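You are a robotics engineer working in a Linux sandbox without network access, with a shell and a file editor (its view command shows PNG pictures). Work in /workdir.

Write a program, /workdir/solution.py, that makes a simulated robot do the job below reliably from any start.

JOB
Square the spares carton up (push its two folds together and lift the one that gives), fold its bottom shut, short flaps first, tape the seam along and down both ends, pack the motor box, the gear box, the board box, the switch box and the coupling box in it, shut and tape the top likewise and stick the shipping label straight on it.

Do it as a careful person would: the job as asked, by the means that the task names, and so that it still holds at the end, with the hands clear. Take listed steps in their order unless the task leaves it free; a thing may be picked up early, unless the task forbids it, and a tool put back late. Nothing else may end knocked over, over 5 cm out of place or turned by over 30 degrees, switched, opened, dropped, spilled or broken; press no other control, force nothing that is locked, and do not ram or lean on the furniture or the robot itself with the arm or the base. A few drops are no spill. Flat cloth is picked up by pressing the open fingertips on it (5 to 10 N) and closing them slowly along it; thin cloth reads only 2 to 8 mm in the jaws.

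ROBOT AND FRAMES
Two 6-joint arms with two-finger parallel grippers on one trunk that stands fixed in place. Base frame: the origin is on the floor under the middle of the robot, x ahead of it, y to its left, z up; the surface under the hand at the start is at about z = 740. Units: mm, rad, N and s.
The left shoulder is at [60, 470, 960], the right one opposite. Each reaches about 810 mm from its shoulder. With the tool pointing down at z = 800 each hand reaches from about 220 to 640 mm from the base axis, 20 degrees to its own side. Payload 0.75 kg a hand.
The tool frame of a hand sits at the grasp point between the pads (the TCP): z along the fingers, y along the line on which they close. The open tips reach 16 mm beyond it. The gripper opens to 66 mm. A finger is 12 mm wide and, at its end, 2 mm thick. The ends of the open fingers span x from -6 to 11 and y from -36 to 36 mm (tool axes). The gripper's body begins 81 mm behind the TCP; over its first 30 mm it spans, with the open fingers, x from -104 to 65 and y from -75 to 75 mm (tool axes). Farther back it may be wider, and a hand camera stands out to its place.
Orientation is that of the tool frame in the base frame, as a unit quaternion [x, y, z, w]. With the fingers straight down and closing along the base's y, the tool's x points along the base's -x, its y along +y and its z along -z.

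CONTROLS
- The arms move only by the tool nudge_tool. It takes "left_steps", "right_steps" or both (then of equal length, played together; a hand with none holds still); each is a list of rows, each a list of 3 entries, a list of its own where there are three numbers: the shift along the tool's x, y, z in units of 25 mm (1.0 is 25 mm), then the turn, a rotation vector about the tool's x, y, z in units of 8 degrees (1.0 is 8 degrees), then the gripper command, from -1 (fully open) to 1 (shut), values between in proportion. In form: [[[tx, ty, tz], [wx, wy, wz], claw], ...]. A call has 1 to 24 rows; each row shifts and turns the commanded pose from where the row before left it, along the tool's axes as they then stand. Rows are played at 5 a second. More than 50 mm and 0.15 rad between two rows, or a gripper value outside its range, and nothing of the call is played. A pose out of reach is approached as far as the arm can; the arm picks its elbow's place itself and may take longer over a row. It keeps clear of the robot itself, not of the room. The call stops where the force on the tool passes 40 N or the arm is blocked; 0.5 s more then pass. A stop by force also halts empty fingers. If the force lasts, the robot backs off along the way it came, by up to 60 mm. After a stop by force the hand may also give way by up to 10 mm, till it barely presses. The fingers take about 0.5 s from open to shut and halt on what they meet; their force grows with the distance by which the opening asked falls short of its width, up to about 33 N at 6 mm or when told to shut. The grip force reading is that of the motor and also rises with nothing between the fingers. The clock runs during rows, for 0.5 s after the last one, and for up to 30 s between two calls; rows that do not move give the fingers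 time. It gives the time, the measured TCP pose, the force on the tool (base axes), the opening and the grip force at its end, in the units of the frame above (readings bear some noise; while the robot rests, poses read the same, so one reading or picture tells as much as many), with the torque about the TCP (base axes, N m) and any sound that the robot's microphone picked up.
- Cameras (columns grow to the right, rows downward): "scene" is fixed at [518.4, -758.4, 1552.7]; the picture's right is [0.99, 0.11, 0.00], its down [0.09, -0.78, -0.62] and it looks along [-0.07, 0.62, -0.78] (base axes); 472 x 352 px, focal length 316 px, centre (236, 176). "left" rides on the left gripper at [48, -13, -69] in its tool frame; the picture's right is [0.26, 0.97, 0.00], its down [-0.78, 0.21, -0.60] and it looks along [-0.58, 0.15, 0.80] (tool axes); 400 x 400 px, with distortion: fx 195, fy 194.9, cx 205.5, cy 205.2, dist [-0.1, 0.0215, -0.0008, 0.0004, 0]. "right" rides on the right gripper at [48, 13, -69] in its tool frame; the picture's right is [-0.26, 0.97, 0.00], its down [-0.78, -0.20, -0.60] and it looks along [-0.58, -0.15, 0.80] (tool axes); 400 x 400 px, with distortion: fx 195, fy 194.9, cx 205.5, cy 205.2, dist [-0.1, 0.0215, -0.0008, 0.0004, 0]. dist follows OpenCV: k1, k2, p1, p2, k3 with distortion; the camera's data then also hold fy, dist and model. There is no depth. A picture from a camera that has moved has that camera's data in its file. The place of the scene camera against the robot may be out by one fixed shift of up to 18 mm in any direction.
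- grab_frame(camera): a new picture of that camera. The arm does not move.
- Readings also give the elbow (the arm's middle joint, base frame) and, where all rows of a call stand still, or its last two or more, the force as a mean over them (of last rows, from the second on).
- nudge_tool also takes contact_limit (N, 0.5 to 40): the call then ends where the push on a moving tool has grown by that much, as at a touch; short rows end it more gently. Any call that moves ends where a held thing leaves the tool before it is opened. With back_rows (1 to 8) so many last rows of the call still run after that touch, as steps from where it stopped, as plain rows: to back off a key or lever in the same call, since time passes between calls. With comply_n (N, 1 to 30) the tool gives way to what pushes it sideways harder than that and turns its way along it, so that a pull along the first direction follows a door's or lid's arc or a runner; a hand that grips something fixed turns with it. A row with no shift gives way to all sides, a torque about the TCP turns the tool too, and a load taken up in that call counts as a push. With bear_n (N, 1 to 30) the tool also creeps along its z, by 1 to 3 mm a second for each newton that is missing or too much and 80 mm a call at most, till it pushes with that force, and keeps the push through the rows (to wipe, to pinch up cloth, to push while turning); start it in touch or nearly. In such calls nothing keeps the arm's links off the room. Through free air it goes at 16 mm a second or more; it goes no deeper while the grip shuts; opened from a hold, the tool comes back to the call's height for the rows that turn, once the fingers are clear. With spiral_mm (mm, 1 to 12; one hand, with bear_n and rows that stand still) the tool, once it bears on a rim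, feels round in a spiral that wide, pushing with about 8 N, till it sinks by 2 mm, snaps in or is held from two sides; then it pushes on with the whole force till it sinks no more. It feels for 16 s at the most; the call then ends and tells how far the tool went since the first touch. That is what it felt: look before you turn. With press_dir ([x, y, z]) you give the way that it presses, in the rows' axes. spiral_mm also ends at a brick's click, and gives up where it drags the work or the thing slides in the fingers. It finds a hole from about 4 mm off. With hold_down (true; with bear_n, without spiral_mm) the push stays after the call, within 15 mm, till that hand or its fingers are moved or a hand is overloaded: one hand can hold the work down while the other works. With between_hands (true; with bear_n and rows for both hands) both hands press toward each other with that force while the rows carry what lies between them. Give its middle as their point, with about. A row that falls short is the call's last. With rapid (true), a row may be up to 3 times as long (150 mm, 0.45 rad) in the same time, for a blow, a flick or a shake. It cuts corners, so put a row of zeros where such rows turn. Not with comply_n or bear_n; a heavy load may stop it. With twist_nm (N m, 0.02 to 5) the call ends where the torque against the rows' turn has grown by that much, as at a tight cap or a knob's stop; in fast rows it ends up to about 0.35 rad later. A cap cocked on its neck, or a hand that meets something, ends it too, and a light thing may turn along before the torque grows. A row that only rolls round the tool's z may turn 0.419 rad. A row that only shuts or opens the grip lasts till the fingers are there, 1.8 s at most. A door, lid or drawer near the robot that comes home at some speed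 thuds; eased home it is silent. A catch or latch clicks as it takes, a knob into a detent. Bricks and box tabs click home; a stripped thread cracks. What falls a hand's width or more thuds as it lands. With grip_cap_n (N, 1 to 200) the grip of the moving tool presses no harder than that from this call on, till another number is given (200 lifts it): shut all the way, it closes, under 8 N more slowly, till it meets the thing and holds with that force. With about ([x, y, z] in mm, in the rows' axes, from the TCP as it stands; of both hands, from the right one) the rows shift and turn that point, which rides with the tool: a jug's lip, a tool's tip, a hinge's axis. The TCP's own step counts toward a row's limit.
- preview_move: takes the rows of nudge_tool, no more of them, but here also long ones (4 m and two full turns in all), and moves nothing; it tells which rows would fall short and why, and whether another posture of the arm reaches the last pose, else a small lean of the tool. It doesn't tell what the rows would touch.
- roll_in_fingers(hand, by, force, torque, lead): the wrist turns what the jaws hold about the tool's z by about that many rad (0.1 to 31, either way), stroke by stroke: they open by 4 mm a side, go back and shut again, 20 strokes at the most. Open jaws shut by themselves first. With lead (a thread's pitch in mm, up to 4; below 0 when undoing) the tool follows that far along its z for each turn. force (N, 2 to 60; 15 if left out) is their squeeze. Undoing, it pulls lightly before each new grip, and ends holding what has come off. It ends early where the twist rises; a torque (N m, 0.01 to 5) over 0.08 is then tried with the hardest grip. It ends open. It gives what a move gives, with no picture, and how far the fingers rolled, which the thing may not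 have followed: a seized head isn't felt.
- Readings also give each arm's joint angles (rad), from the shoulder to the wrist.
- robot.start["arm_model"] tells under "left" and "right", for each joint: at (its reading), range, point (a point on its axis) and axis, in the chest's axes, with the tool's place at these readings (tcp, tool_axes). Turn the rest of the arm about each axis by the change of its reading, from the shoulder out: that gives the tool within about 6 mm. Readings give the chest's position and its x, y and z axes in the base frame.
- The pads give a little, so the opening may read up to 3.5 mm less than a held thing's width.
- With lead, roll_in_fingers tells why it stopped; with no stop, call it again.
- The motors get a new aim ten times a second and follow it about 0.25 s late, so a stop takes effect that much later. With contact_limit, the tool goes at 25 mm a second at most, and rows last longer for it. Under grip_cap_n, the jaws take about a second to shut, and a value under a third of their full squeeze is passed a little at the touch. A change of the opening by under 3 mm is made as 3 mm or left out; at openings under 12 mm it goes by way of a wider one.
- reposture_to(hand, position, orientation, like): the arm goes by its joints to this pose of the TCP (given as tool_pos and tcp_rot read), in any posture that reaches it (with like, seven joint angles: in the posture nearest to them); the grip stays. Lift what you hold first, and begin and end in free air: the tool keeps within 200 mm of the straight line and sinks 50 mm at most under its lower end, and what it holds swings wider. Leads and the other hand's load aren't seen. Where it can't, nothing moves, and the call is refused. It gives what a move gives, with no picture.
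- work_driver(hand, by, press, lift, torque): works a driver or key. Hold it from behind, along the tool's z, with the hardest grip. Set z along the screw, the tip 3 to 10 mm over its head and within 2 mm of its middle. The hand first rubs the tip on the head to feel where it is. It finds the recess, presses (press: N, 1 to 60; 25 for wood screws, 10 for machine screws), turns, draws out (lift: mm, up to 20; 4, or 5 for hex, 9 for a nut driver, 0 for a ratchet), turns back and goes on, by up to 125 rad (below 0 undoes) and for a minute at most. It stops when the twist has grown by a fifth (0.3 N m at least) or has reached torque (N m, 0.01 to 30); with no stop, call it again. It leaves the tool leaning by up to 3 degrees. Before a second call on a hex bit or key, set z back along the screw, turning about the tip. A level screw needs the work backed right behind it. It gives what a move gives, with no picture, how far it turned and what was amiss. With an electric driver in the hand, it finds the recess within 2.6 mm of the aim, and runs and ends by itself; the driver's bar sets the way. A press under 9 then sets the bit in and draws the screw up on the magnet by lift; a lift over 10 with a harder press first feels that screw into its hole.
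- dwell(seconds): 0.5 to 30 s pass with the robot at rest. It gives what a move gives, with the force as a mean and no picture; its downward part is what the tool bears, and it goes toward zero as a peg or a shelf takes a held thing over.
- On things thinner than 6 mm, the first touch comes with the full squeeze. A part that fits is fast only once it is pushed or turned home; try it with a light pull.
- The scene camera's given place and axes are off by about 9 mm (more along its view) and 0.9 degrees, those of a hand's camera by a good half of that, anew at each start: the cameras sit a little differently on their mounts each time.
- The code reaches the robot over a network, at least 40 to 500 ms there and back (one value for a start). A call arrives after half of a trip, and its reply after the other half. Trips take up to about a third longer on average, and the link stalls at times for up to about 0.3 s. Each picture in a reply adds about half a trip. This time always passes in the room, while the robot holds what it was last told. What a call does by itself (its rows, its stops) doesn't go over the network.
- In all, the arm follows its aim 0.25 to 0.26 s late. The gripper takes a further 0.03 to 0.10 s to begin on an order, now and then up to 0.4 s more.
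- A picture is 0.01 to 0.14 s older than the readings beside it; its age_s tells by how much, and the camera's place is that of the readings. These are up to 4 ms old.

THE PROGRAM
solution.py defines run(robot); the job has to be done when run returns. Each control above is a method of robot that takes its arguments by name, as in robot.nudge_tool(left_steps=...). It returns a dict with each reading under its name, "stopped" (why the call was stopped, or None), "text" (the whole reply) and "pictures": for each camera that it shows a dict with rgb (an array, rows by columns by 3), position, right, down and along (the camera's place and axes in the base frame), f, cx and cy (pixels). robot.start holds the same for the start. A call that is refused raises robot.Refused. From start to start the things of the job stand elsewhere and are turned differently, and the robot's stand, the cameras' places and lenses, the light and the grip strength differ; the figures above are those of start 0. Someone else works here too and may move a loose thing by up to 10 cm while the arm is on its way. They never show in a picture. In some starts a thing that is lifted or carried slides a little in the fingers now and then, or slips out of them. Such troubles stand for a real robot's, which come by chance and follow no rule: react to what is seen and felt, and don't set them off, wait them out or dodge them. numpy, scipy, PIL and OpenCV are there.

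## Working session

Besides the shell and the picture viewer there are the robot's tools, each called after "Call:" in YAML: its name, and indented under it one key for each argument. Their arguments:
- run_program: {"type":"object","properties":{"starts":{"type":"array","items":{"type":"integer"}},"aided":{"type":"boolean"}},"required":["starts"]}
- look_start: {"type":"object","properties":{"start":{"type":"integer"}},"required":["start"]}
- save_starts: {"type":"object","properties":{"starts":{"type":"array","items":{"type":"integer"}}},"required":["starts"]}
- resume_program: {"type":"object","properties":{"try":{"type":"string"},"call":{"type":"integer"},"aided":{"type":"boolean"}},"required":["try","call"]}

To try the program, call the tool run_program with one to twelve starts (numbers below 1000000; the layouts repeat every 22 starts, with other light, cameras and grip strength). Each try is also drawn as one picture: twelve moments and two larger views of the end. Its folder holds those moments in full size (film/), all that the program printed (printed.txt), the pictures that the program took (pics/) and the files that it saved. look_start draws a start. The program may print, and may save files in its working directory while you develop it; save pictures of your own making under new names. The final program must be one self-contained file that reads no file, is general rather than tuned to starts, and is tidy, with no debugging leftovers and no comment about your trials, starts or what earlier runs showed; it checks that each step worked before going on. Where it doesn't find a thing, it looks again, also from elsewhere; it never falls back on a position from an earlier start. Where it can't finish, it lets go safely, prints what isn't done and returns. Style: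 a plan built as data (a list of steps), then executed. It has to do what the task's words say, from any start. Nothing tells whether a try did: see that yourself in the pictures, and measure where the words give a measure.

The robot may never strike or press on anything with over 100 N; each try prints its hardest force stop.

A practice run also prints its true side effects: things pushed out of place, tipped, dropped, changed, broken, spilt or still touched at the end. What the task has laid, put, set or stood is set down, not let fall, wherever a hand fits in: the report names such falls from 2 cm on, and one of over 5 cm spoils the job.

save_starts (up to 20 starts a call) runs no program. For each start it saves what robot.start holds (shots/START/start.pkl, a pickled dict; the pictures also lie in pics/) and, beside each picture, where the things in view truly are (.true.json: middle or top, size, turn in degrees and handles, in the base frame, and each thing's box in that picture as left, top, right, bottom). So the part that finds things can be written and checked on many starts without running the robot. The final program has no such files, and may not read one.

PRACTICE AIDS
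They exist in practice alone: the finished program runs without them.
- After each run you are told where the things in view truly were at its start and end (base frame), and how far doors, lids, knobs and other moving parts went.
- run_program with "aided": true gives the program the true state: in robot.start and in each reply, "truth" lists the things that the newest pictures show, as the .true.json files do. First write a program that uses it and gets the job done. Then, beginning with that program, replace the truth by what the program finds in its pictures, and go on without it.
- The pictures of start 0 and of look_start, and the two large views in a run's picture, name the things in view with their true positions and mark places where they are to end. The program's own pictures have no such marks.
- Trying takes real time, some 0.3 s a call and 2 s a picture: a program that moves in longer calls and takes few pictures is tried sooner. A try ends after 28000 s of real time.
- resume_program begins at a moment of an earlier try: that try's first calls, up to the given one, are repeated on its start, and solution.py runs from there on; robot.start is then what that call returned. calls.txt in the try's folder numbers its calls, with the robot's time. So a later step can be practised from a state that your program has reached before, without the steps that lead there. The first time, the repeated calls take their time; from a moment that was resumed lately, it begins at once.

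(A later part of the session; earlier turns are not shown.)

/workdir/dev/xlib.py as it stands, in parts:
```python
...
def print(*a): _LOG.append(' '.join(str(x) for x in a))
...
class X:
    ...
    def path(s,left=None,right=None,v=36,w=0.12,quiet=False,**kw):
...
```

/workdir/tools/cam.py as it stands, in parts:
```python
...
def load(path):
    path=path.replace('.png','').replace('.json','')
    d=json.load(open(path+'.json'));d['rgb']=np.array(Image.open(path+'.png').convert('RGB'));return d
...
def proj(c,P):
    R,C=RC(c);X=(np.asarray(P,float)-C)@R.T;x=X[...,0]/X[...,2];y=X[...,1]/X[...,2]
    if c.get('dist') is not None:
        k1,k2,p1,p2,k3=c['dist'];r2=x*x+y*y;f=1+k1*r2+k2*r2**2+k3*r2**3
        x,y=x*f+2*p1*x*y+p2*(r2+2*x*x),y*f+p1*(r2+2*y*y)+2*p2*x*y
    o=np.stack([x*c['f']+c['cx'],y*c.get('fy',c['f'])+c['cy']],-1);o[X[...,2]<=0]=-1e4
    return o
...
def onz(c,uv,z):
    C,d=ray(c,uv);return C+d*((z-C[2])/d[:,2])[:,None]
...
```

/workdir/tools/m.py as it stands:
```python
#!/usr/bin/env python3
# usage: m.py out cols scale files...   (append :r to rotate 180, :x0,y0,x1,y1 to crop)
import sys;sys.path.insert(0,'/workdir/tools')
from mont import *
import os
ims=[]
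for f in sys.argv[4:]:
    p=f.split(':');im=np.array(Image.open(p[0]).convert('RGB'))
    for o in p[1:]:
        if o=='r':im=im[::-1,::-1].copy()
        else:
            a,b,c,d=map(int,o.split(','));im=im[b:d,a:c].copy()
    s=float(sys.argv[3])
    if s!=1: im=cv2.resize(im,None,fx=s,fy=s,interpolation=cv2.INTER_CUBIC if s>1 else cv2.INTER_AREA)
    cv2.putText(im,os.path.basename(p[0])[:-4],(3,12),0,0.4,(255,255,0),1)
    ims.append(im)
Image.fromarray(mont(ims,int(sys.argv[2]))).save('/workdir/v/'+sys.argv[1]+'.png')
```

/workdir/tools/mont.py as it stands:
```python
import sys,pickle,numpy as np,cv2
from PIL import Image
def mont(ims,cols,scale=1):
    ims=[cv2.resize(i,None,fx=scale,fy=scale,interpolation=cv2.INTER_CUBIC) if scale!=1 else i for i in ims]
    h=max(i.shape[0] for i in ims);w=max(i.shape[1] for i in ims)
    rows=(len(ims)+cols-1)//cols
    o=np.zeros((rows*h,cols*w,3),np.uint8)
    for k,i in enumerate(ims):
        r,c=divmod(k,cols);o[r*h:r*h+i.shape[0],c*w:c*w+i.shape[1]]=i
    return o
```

```bash
cd /workdir; python3 -c "
import json
t=json.load(open('shots/0/pics/000_scene.true.json'))
for x in t['things']: print(x)
"; cat shots/0/pics/000_scene.json; python3 -c "
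import pickle
d=pickle.load(open('/workdir/shots/0/start.pkl','rb'));print(d.keys());print({k:(v if k!='rgb' else v.shape) for k,v in d['pictures']['left'].items()})"
```

```text
{'name': 'spares carton', 'centre': [420.0, -255.0, 742.0], 'size': [240.0, 101.0, 4.0], 'yaw': -71.0, 'tilt': 0, 'foot_top_z': [740.0, 743.0]}
{'name': 'motor box', 'centre': [376.0, -40.0, 763.0], 'size': [92.0, 48.0, 46.0], 'yaw': -94.0, 'tilt': 0, 'foot_top_z': [740.0, 786.0], 'box': [207, 127, 227, 158]}
{'name': 'spares carton inside', 'top': [378.0, -269.0, 828.0], 'size': [228.0, 158.0], 'yaw': -71.0}
{'name': 'gear box', 'centre': [441.0, 102.0, 756.0], 'size': [62.0, 50.0, 32.0], 'yaw': 21.0, 'tilt': 0, 'foot_top_z': [740.0, 772.0], 'box': [231, 108, 251, 126]}
{'name': 'board box', 'centre': [501.0, -26.0, 751.0], 'size': [75.0, 50.0, 22.0], 'yaw': -78.0, 'tilt': 0, 'foot_top_z': [740.0, 762.0], 'box': [246, 134, 264, 156]}
{'name': 'switch box', 'centre': [379.0, 196.0, 753.0], 'size': [56.0, 40.0, 26.0], 'yaw': 48.0, 'tilt': 0, 'foot_top_z': [740.0, 766.0]}
{'name': 'coupling box', 'centre': [593.0, -156.0, 755.0], 'size': [56.0, 38.0, 30.0], 'yaw': 106.0, 'tilt': 0, 'foot_top_z': [740.0, 770.0], 'box': [273, 167, 290, 188]}
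{'name': 'shipping label', 'centre': [557.0, 163.0, 815.0], 'size': [76.0, 114.0, 0.0], 'yaw': -75.0, 'tilt': 0, 'foot_top_z': [814.0, 816.0], 'box': [258, 87, 294, 104]}
{'name': 'spares carton left bottom flap', 'centre': [323.0, -251.0, 749.0], 'handles': [[300.0, -289.0, 750.0]], 'moves': 'turns', 'axis': [0.33, -0.94, 0.03], 'pivot': [364.0, -237.0, 749.0], 'now': 0.0, 'shut_open': [90.0, 0.0], 'box': [172, 173, 208, 222]}
{'name': 'spares carton left wall', 'centre': [408.0, -221.0, 749.0], 'moves': 'turns', 'axis': [-0.94, -0.33, 0.0], 'pivot': [436.0, -302.0, 750.0], 'now': 2.0, 'shut_open': [90.0, 0.0], 'box': [199, 167, 241, 216]}
{'name': 'spares carton front bottom flap', 'centre': [331.0, -286.0, 742.0], 'handles': [[285.0, -261.0, 742.0]], 'moves': 'turns', 'axis': [-0.33, 0.94, 0.0], 'pivot': [372.0, -271.0, 742.0], 'now': 0.0, 'shut_open': [90.0, 0.0], 'box': [171, 178, 207, 224]}
{'name': 'spares carton left top flap', 'centre': [493.0, -192.0, 749.0], 'handles': [[526.0, -180.0, 749.0]], 'moves': 'turns', 'axis': [-0.33, 0.94, -0.03], 'pivot': [452.0, -206.0, 749.0], 'now': 0.0, 'shut_open': [90.0, 0.0], 'box': [229, 163, 269, 210]}
{'name': 'spares carton front top flap', 'centre': [508.0, -223.0, 742.0], 'handles': [[541.0, -212.0, 742.0]], 'moves': 'turns', 'axis': [0.33, -0.94, 0.0], 'pivot': [467.0, -238.0, 742.0], 'now': 0.0, 'shut_open': [90.0, 0.0], 'box': [242, 163, 270, 211]}
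{'name': 'spares carton back bottom flap', 'centre': [388.0, -446.0, 752.0], 'handles': [[368.0, -494.0, 752.0]], 'moves': 'turns', 'axis': [0.33, -0.94, 0.0], 'pivot': [428.0, -432.0, 752.0], 'now': 0.0, 'shut_open': [90.0, 0.0], 'box': [177, 218, 224, 310]}
{'name': 'spares carton back wall', 'centre': [476.0, -415.0, 752.0], 'moves': 'turns', 'axis': [-0.94, -0.33, 0.0], 'pivot': [516.0, -528.0, 750.0], 'now': 178.0, 'shut_open': [90.0, 0.0], 'box': [207, 210, 266, 303]}
{'name': 'label feeder', 'centre': [582.0, 169.0, 777.0], 'size': [120.0, 118.0, 75.0], 'yaw': -75.0, 'tilt': 0, 'foot_top_z': [740.0, 815.0], 'box': [263, 84, 303, 123]}
{"position": [518.4, -758.4, 1552.7], "right": [0.9936, 0.1133, 0.0], "down": [0.0889, -0.7791, -0.6205], "along": [-0.0703, 0.6165, -0.7842], "f": 316.3, "cx": 236.0, "cy": 176.0, "age_s": 0.021}dict_keys(['stopped', 'text', 'time', 'left_tool_pos', 'left_tcp_rot', 'left_contact_force', 'left_torque', 'left_finger_gap', 'left_grasp_force', 'left_joint angles', 'left_elbow', 'right_tool_pos', 'right_tcp_rot', 'right_contact_force', 'right_torque', 'right_finger_gap', 'right_grasp_force', 'right_joint angles', 'right_elbow', 'chest position', 'chest axes', 'pictures', 'arm_model'])
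{'position': array([ 305. ,    9.7, 1055.1]), 'right': array([-0.2487,  0.9683,  0.0233]), 'down': array([0.7864, 0.1879, 0.5884]), 'along': array([ 0.5654,  0.1648, -0.8081]), 'f': 195.0, 'cx': 205.5, 'cy': 205.2, 'fy': 194.9, 'dist': array([-0.1   ,  0.0215, -0.0008,  0.0004,  0.    ]), 'model': 'radial', 'age_s': 0.024, 'rgb': (400, 400, 3)}
```

View /workdir/start0/pics/000_scene.png

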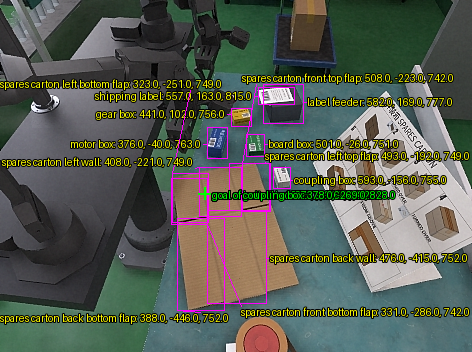

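```bash
cd /workdir; cat runs/*/log.txt | grep '>>' | sed 's/[-0-9.]\+/#/g' | sort | uniq -c | sort -rn | cut -c1-330 | head -30; cat runs/*/log.txt | grep -i 'REFUSED' | cut -c1-300 | sort | uniq | head; ls runs/060_start1/*.png runs/050_start1/*.png runs/049_start1/*.png | tr '\n' ' '; python3 tools/m.py a 3 1 runs/063_start12/s_boxes.png runs/063_start12/s_gun.png runs/063_start12/cr03.png runs/063_start16/s_boxes.png runs/063_start16/s_gun.png runs/063_start16/cl03.png
```

```text
     13    >> heard: rip
      9    >> stops so far: #, the hardest at # N
      4    >> right hand out of reach, approached as far as the arm can: row # (row #: the arm can't take that pose from this posture; short by # mm and # rad)
      3    >> heard: snap
      2    >> stopped in row # (right hand): the force on the tool passed its limit at # N (the readings are from after the stop); the commanded pose is now the measured one
      2    >> stopped in row # (right hand): the force on the tool passed its limit at # N (the readings are from after the stop) (hand on the other arm); the commanded pose is now the measured one
      2    >> heard: rip, rip
      1    >> stops so far: #
      1    >> stopped in row # (right hand): the held thing left the tool; the commanded pose is now the measured one
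      1    >> stopped in row # (right hand): the arm was blocked; the commanded pose is now the measured one
REFUSED it found no way there; nothing moved
runs/049_start1/film.png runs/049_start1/s1.png runs/050_start1/film.png runs/060_start1/a0.png runs/060_start1/a1.png runs/060_start1/a2.png runs/060_start1/a3.png runs/060_start1/a4.png runs/060_start1/a5.png runs/060_start1/a6.png runs/060_start1/film.png runs/060_start1/n.png runs/060_start1/s0.png runs/060_start1/s1.png runs/060_start1/s2.png runs/060_start1/s3.png runs/060_start1/s4.png runs/060_start1/s5.png runs/060_start1/s6.png runs/060_start1/z.png 
```

View /workdir/v/a.png

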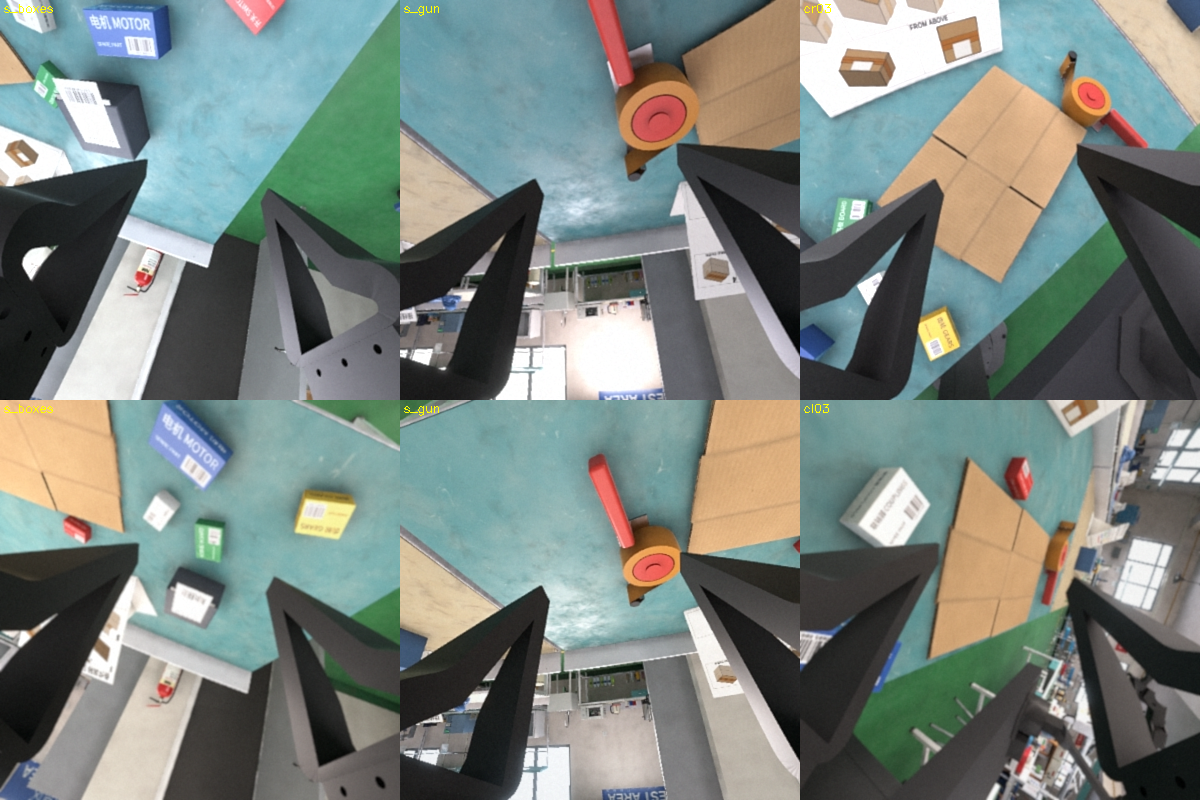

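```bash
cd /workdir; ls runs/038_start1/*.png runs/046_start1/*.png runs/048_start1/*.png | tr '\n' ' '; python3 tools/m.py a 3 1 runs/038_start1/a.png runs/038_start1/rel.png runs/046_start1/w.png runs/048_start1/z.png runs/060_start1/z.png runs/060_start1/n.png runs/056_start1/s1.png runs/060_start1/a5.png runs/063_start12/s_scene.png
```

```text
runs/038_start1/a.png runs/038_start1/film.png runs/038_start1/rel.png runs/038_start1/s105.png runs/038_start1/s115.png runs/038_start1/s125.png runs/038_start1/s92.png runs/038_start1/st.png runs/046_start1/film.png runs/046_start1/u0.png runs/046_start1/u1.png runs/046_start1/u2.png runs/046_start1/u3.png runs/046_start1/u4.png runs/046_start1/v-30_66.png runs/046_start1/v-48_28.png runs/046_start1/v-48_46.png runs/046_start1/v-48_66.png runs/046_start1/v0_66.png runs/046_start1/w.png runs/048_start1/L0.png runs/048_start1/L1.png runs/048_start1/L2.png runs/048_start1/L3.png runs/048_start1/L4.png runs/048_start1/L5.png runs/048_start1/L6.png runs/048_start1/L7.png runs/048_start1/L8.png runs/048_start1/R0.png runs/048_start1/R1.png runs/048_start1/R2.png runs/048_start1/R3.png runs/048_start1/R4.png runs/048_start1/R5.png runs/048_start1/R6.png runs/048_start1/R7.png runs/048_start1/R8.png runs/048_start1/film.png runs/048_start1/z.png 
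```

View /workdir/v/a.png

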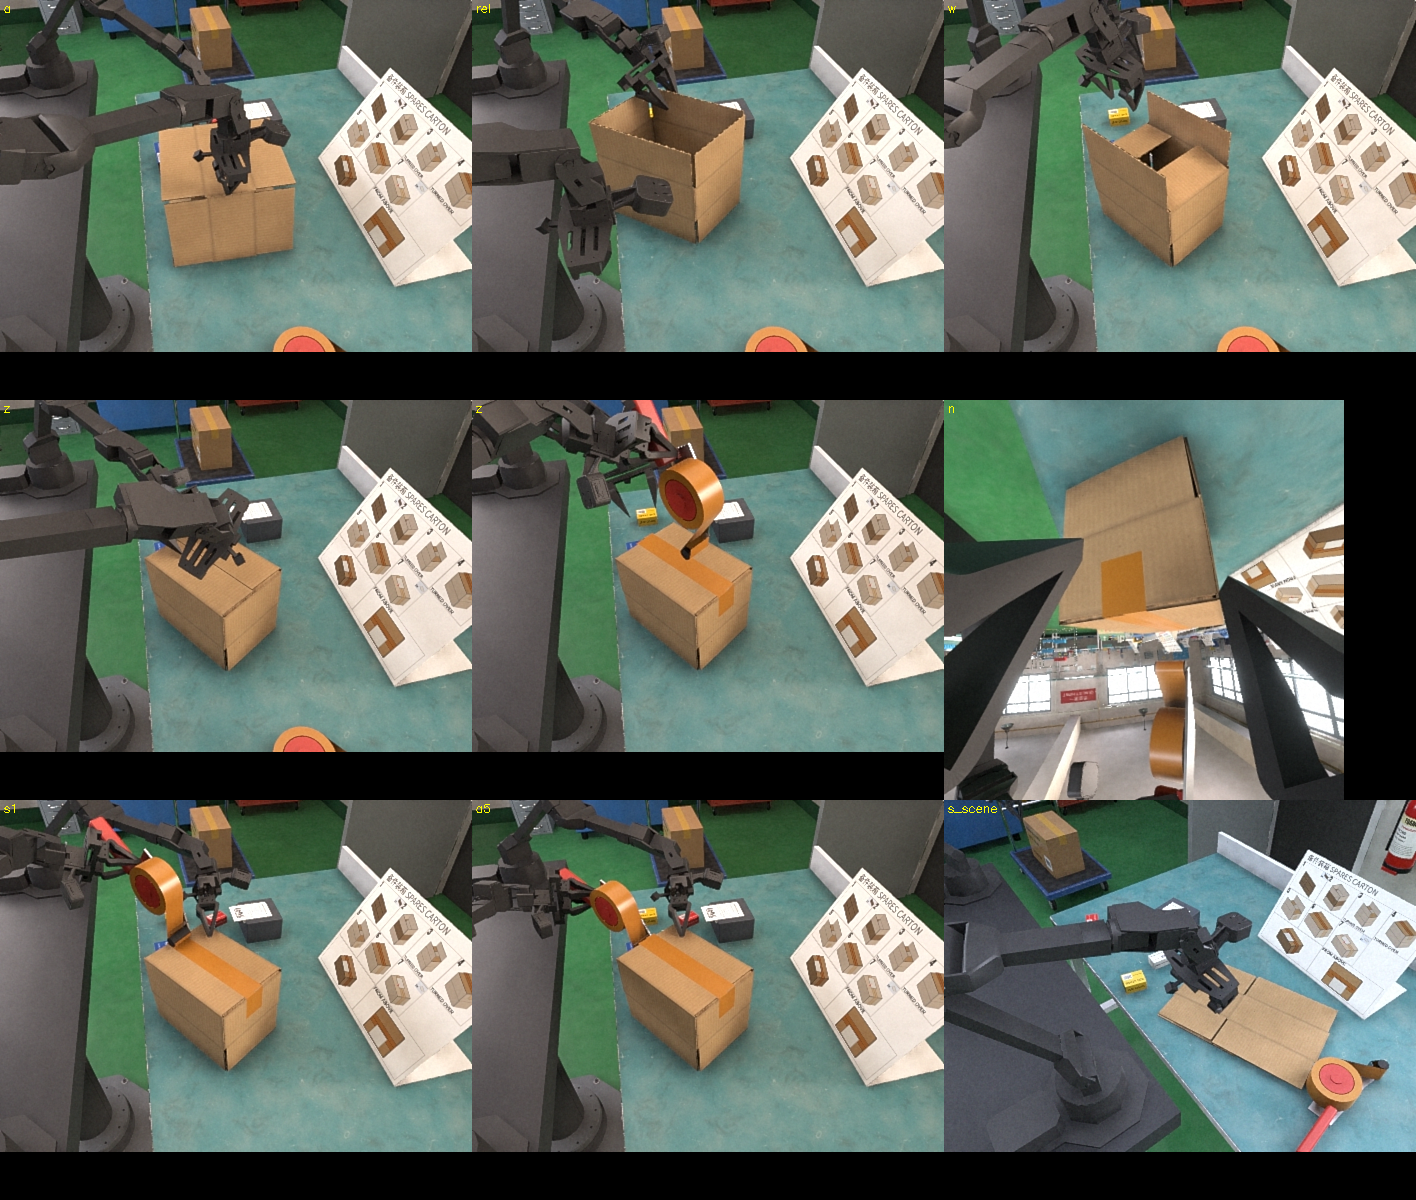

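```bash
cd /workdir; python3 - <<'E'
import sys;sys.path[:0]=['tools']
import json,numpy as np
from cam import *
np.set_printoptions(precision=0,suppress=True,linewidth=200)
for i in list(range(0,80,3)):
    c=load(f'shots/{i}/pics/000_scene.png')
    print(i,i%22,np.array(c['position']),round(c['f']),onz(c,[[236,176]],740)[0][:2],'c',proj(c,np.array([[430,-170,740.],[430,-170,1010],[430,-170,1150]])).ravel(),end=' | ' if i%2==0 else '\n')
E
python3 tools/m.py a 3 3 runs/063_start12/s_gun.png:170,0,320,190 runs/063_start12/cr03.png:230,30,380,180 runs/060_start1/z.png:130,0,280,180
```

```text
0 0 [ 518. -758. 1553.] 316 [ 446. -119.] c [229. 188. 228. 124. 226.  76.] | 3 3 [ 299. -874. 1438.] 329 [525. -38.] c [217. 208. 213. 130. 211.  76.]
6 6 [ 155. -787. 1545.] 373 [ 547. -156.] c [203. 195. 196. 119. 190.  64.] | 9 9 [ 275. -719. 1521.] 386 [560.   4.] c [213. 236. 207. 155. 203.  94.]
12 12 [   4. -848. 1536.] 373 [ 459. -223.] c [218. 170. 214.  93. 211.  40.] | 15 15 [ -18.  319. 1572.] 460 [ 502. -189.] c [252. 197. 255. 107. 258.  41.]
18 18 [ 252.  782. 1678.] 484 [ 454. -313.] c [235. 210. 235. 129. 235.  78.] | 21 21 [ 293. -902. 1531.] 427 [ 536. -209.] c [191. 176. 181.  87. 174.  23.]
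24 2 [  57. -826. 1409.] 442 [ 592. -184.] c [177. 202. 165.  95. 157.  20.] | 27 5 [ 426.  334. 1616.] 358 [ 511. -171.] c [264. 180. 273. 119. 280.  70.]
30 8 [ 187.  619. 1364.] 434 [ 504. -144.] c [269. 177. 275.  70. 279.  -3.] | 33 11 [ 332. -676. 1607.] 346 [454. -84.] c [234. 201. 233. 140. 233.  93.]
36 14 [ -16. -915. 1878.] 484 [ 548. -154.] c [207. 198. 202. 133. 199.  90.] | 39 17 [ 112. -955. 1429.] 388 [ 565. -278.] c [174. 173. 162.  83. 154.  22.]
42 20 [  110. -1101.  1690.] 484 [ 544. -100.] c [209. 201. 205. 122. 202.  71.] | 45 1 [ 258. -709. 1489.] 381 [541.  12.] c [221. 236. 217. 151. 214.  88.]
48 4 [  209. -1089.  1735.] 484 [534. -78.] c [211. 205. 207. 129. 204.  79.] | 51 7 [ 345. -844. 1576.] 455 [595. -64.] c [183. 222. 171. 134. 162.  71.]
54 10 [ -65. -914. 1395.] 375 [ 536. -215.] c [199. 183. 193.  97. 188.  40.] | 57 13 [ 222. -917. 1358.] 409 [ 428. -141.] c [240. 183. 241.  78. 241.   6.]
60 16 [ -63.  582. 1618.] 484 [ 576. -225.] c [267. 209. 272. 123. 275.  65.] | 63 19 [  92. -880. 1921.] 484 [ 436. -200.] c [230. 169. 228. 108. 228.  67.]
66 0 [ 197. -886. 1864.] 484 [ 472. -192.] c [219. 175. 216. 110. 213.  66.] | 69 3 [  102. -1109.  1666.] 484 [569. -85.] c [203. 207. 199. 126. 196.  74.]
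72 6 [ -62.  471. 1848.] 484 [ 466. -322.] c [217. 215. 213. 149. 211. 104.] | 75 9 [ 108.  738. 1753.] 484 [ 502. -136.] c [263. 176. 268. 101. 271.  51.]
78 12 [-142. -853. 1398.] 369 [ 468. -192.] c [222. 178. 219.  93. 218.  37.] | 
```

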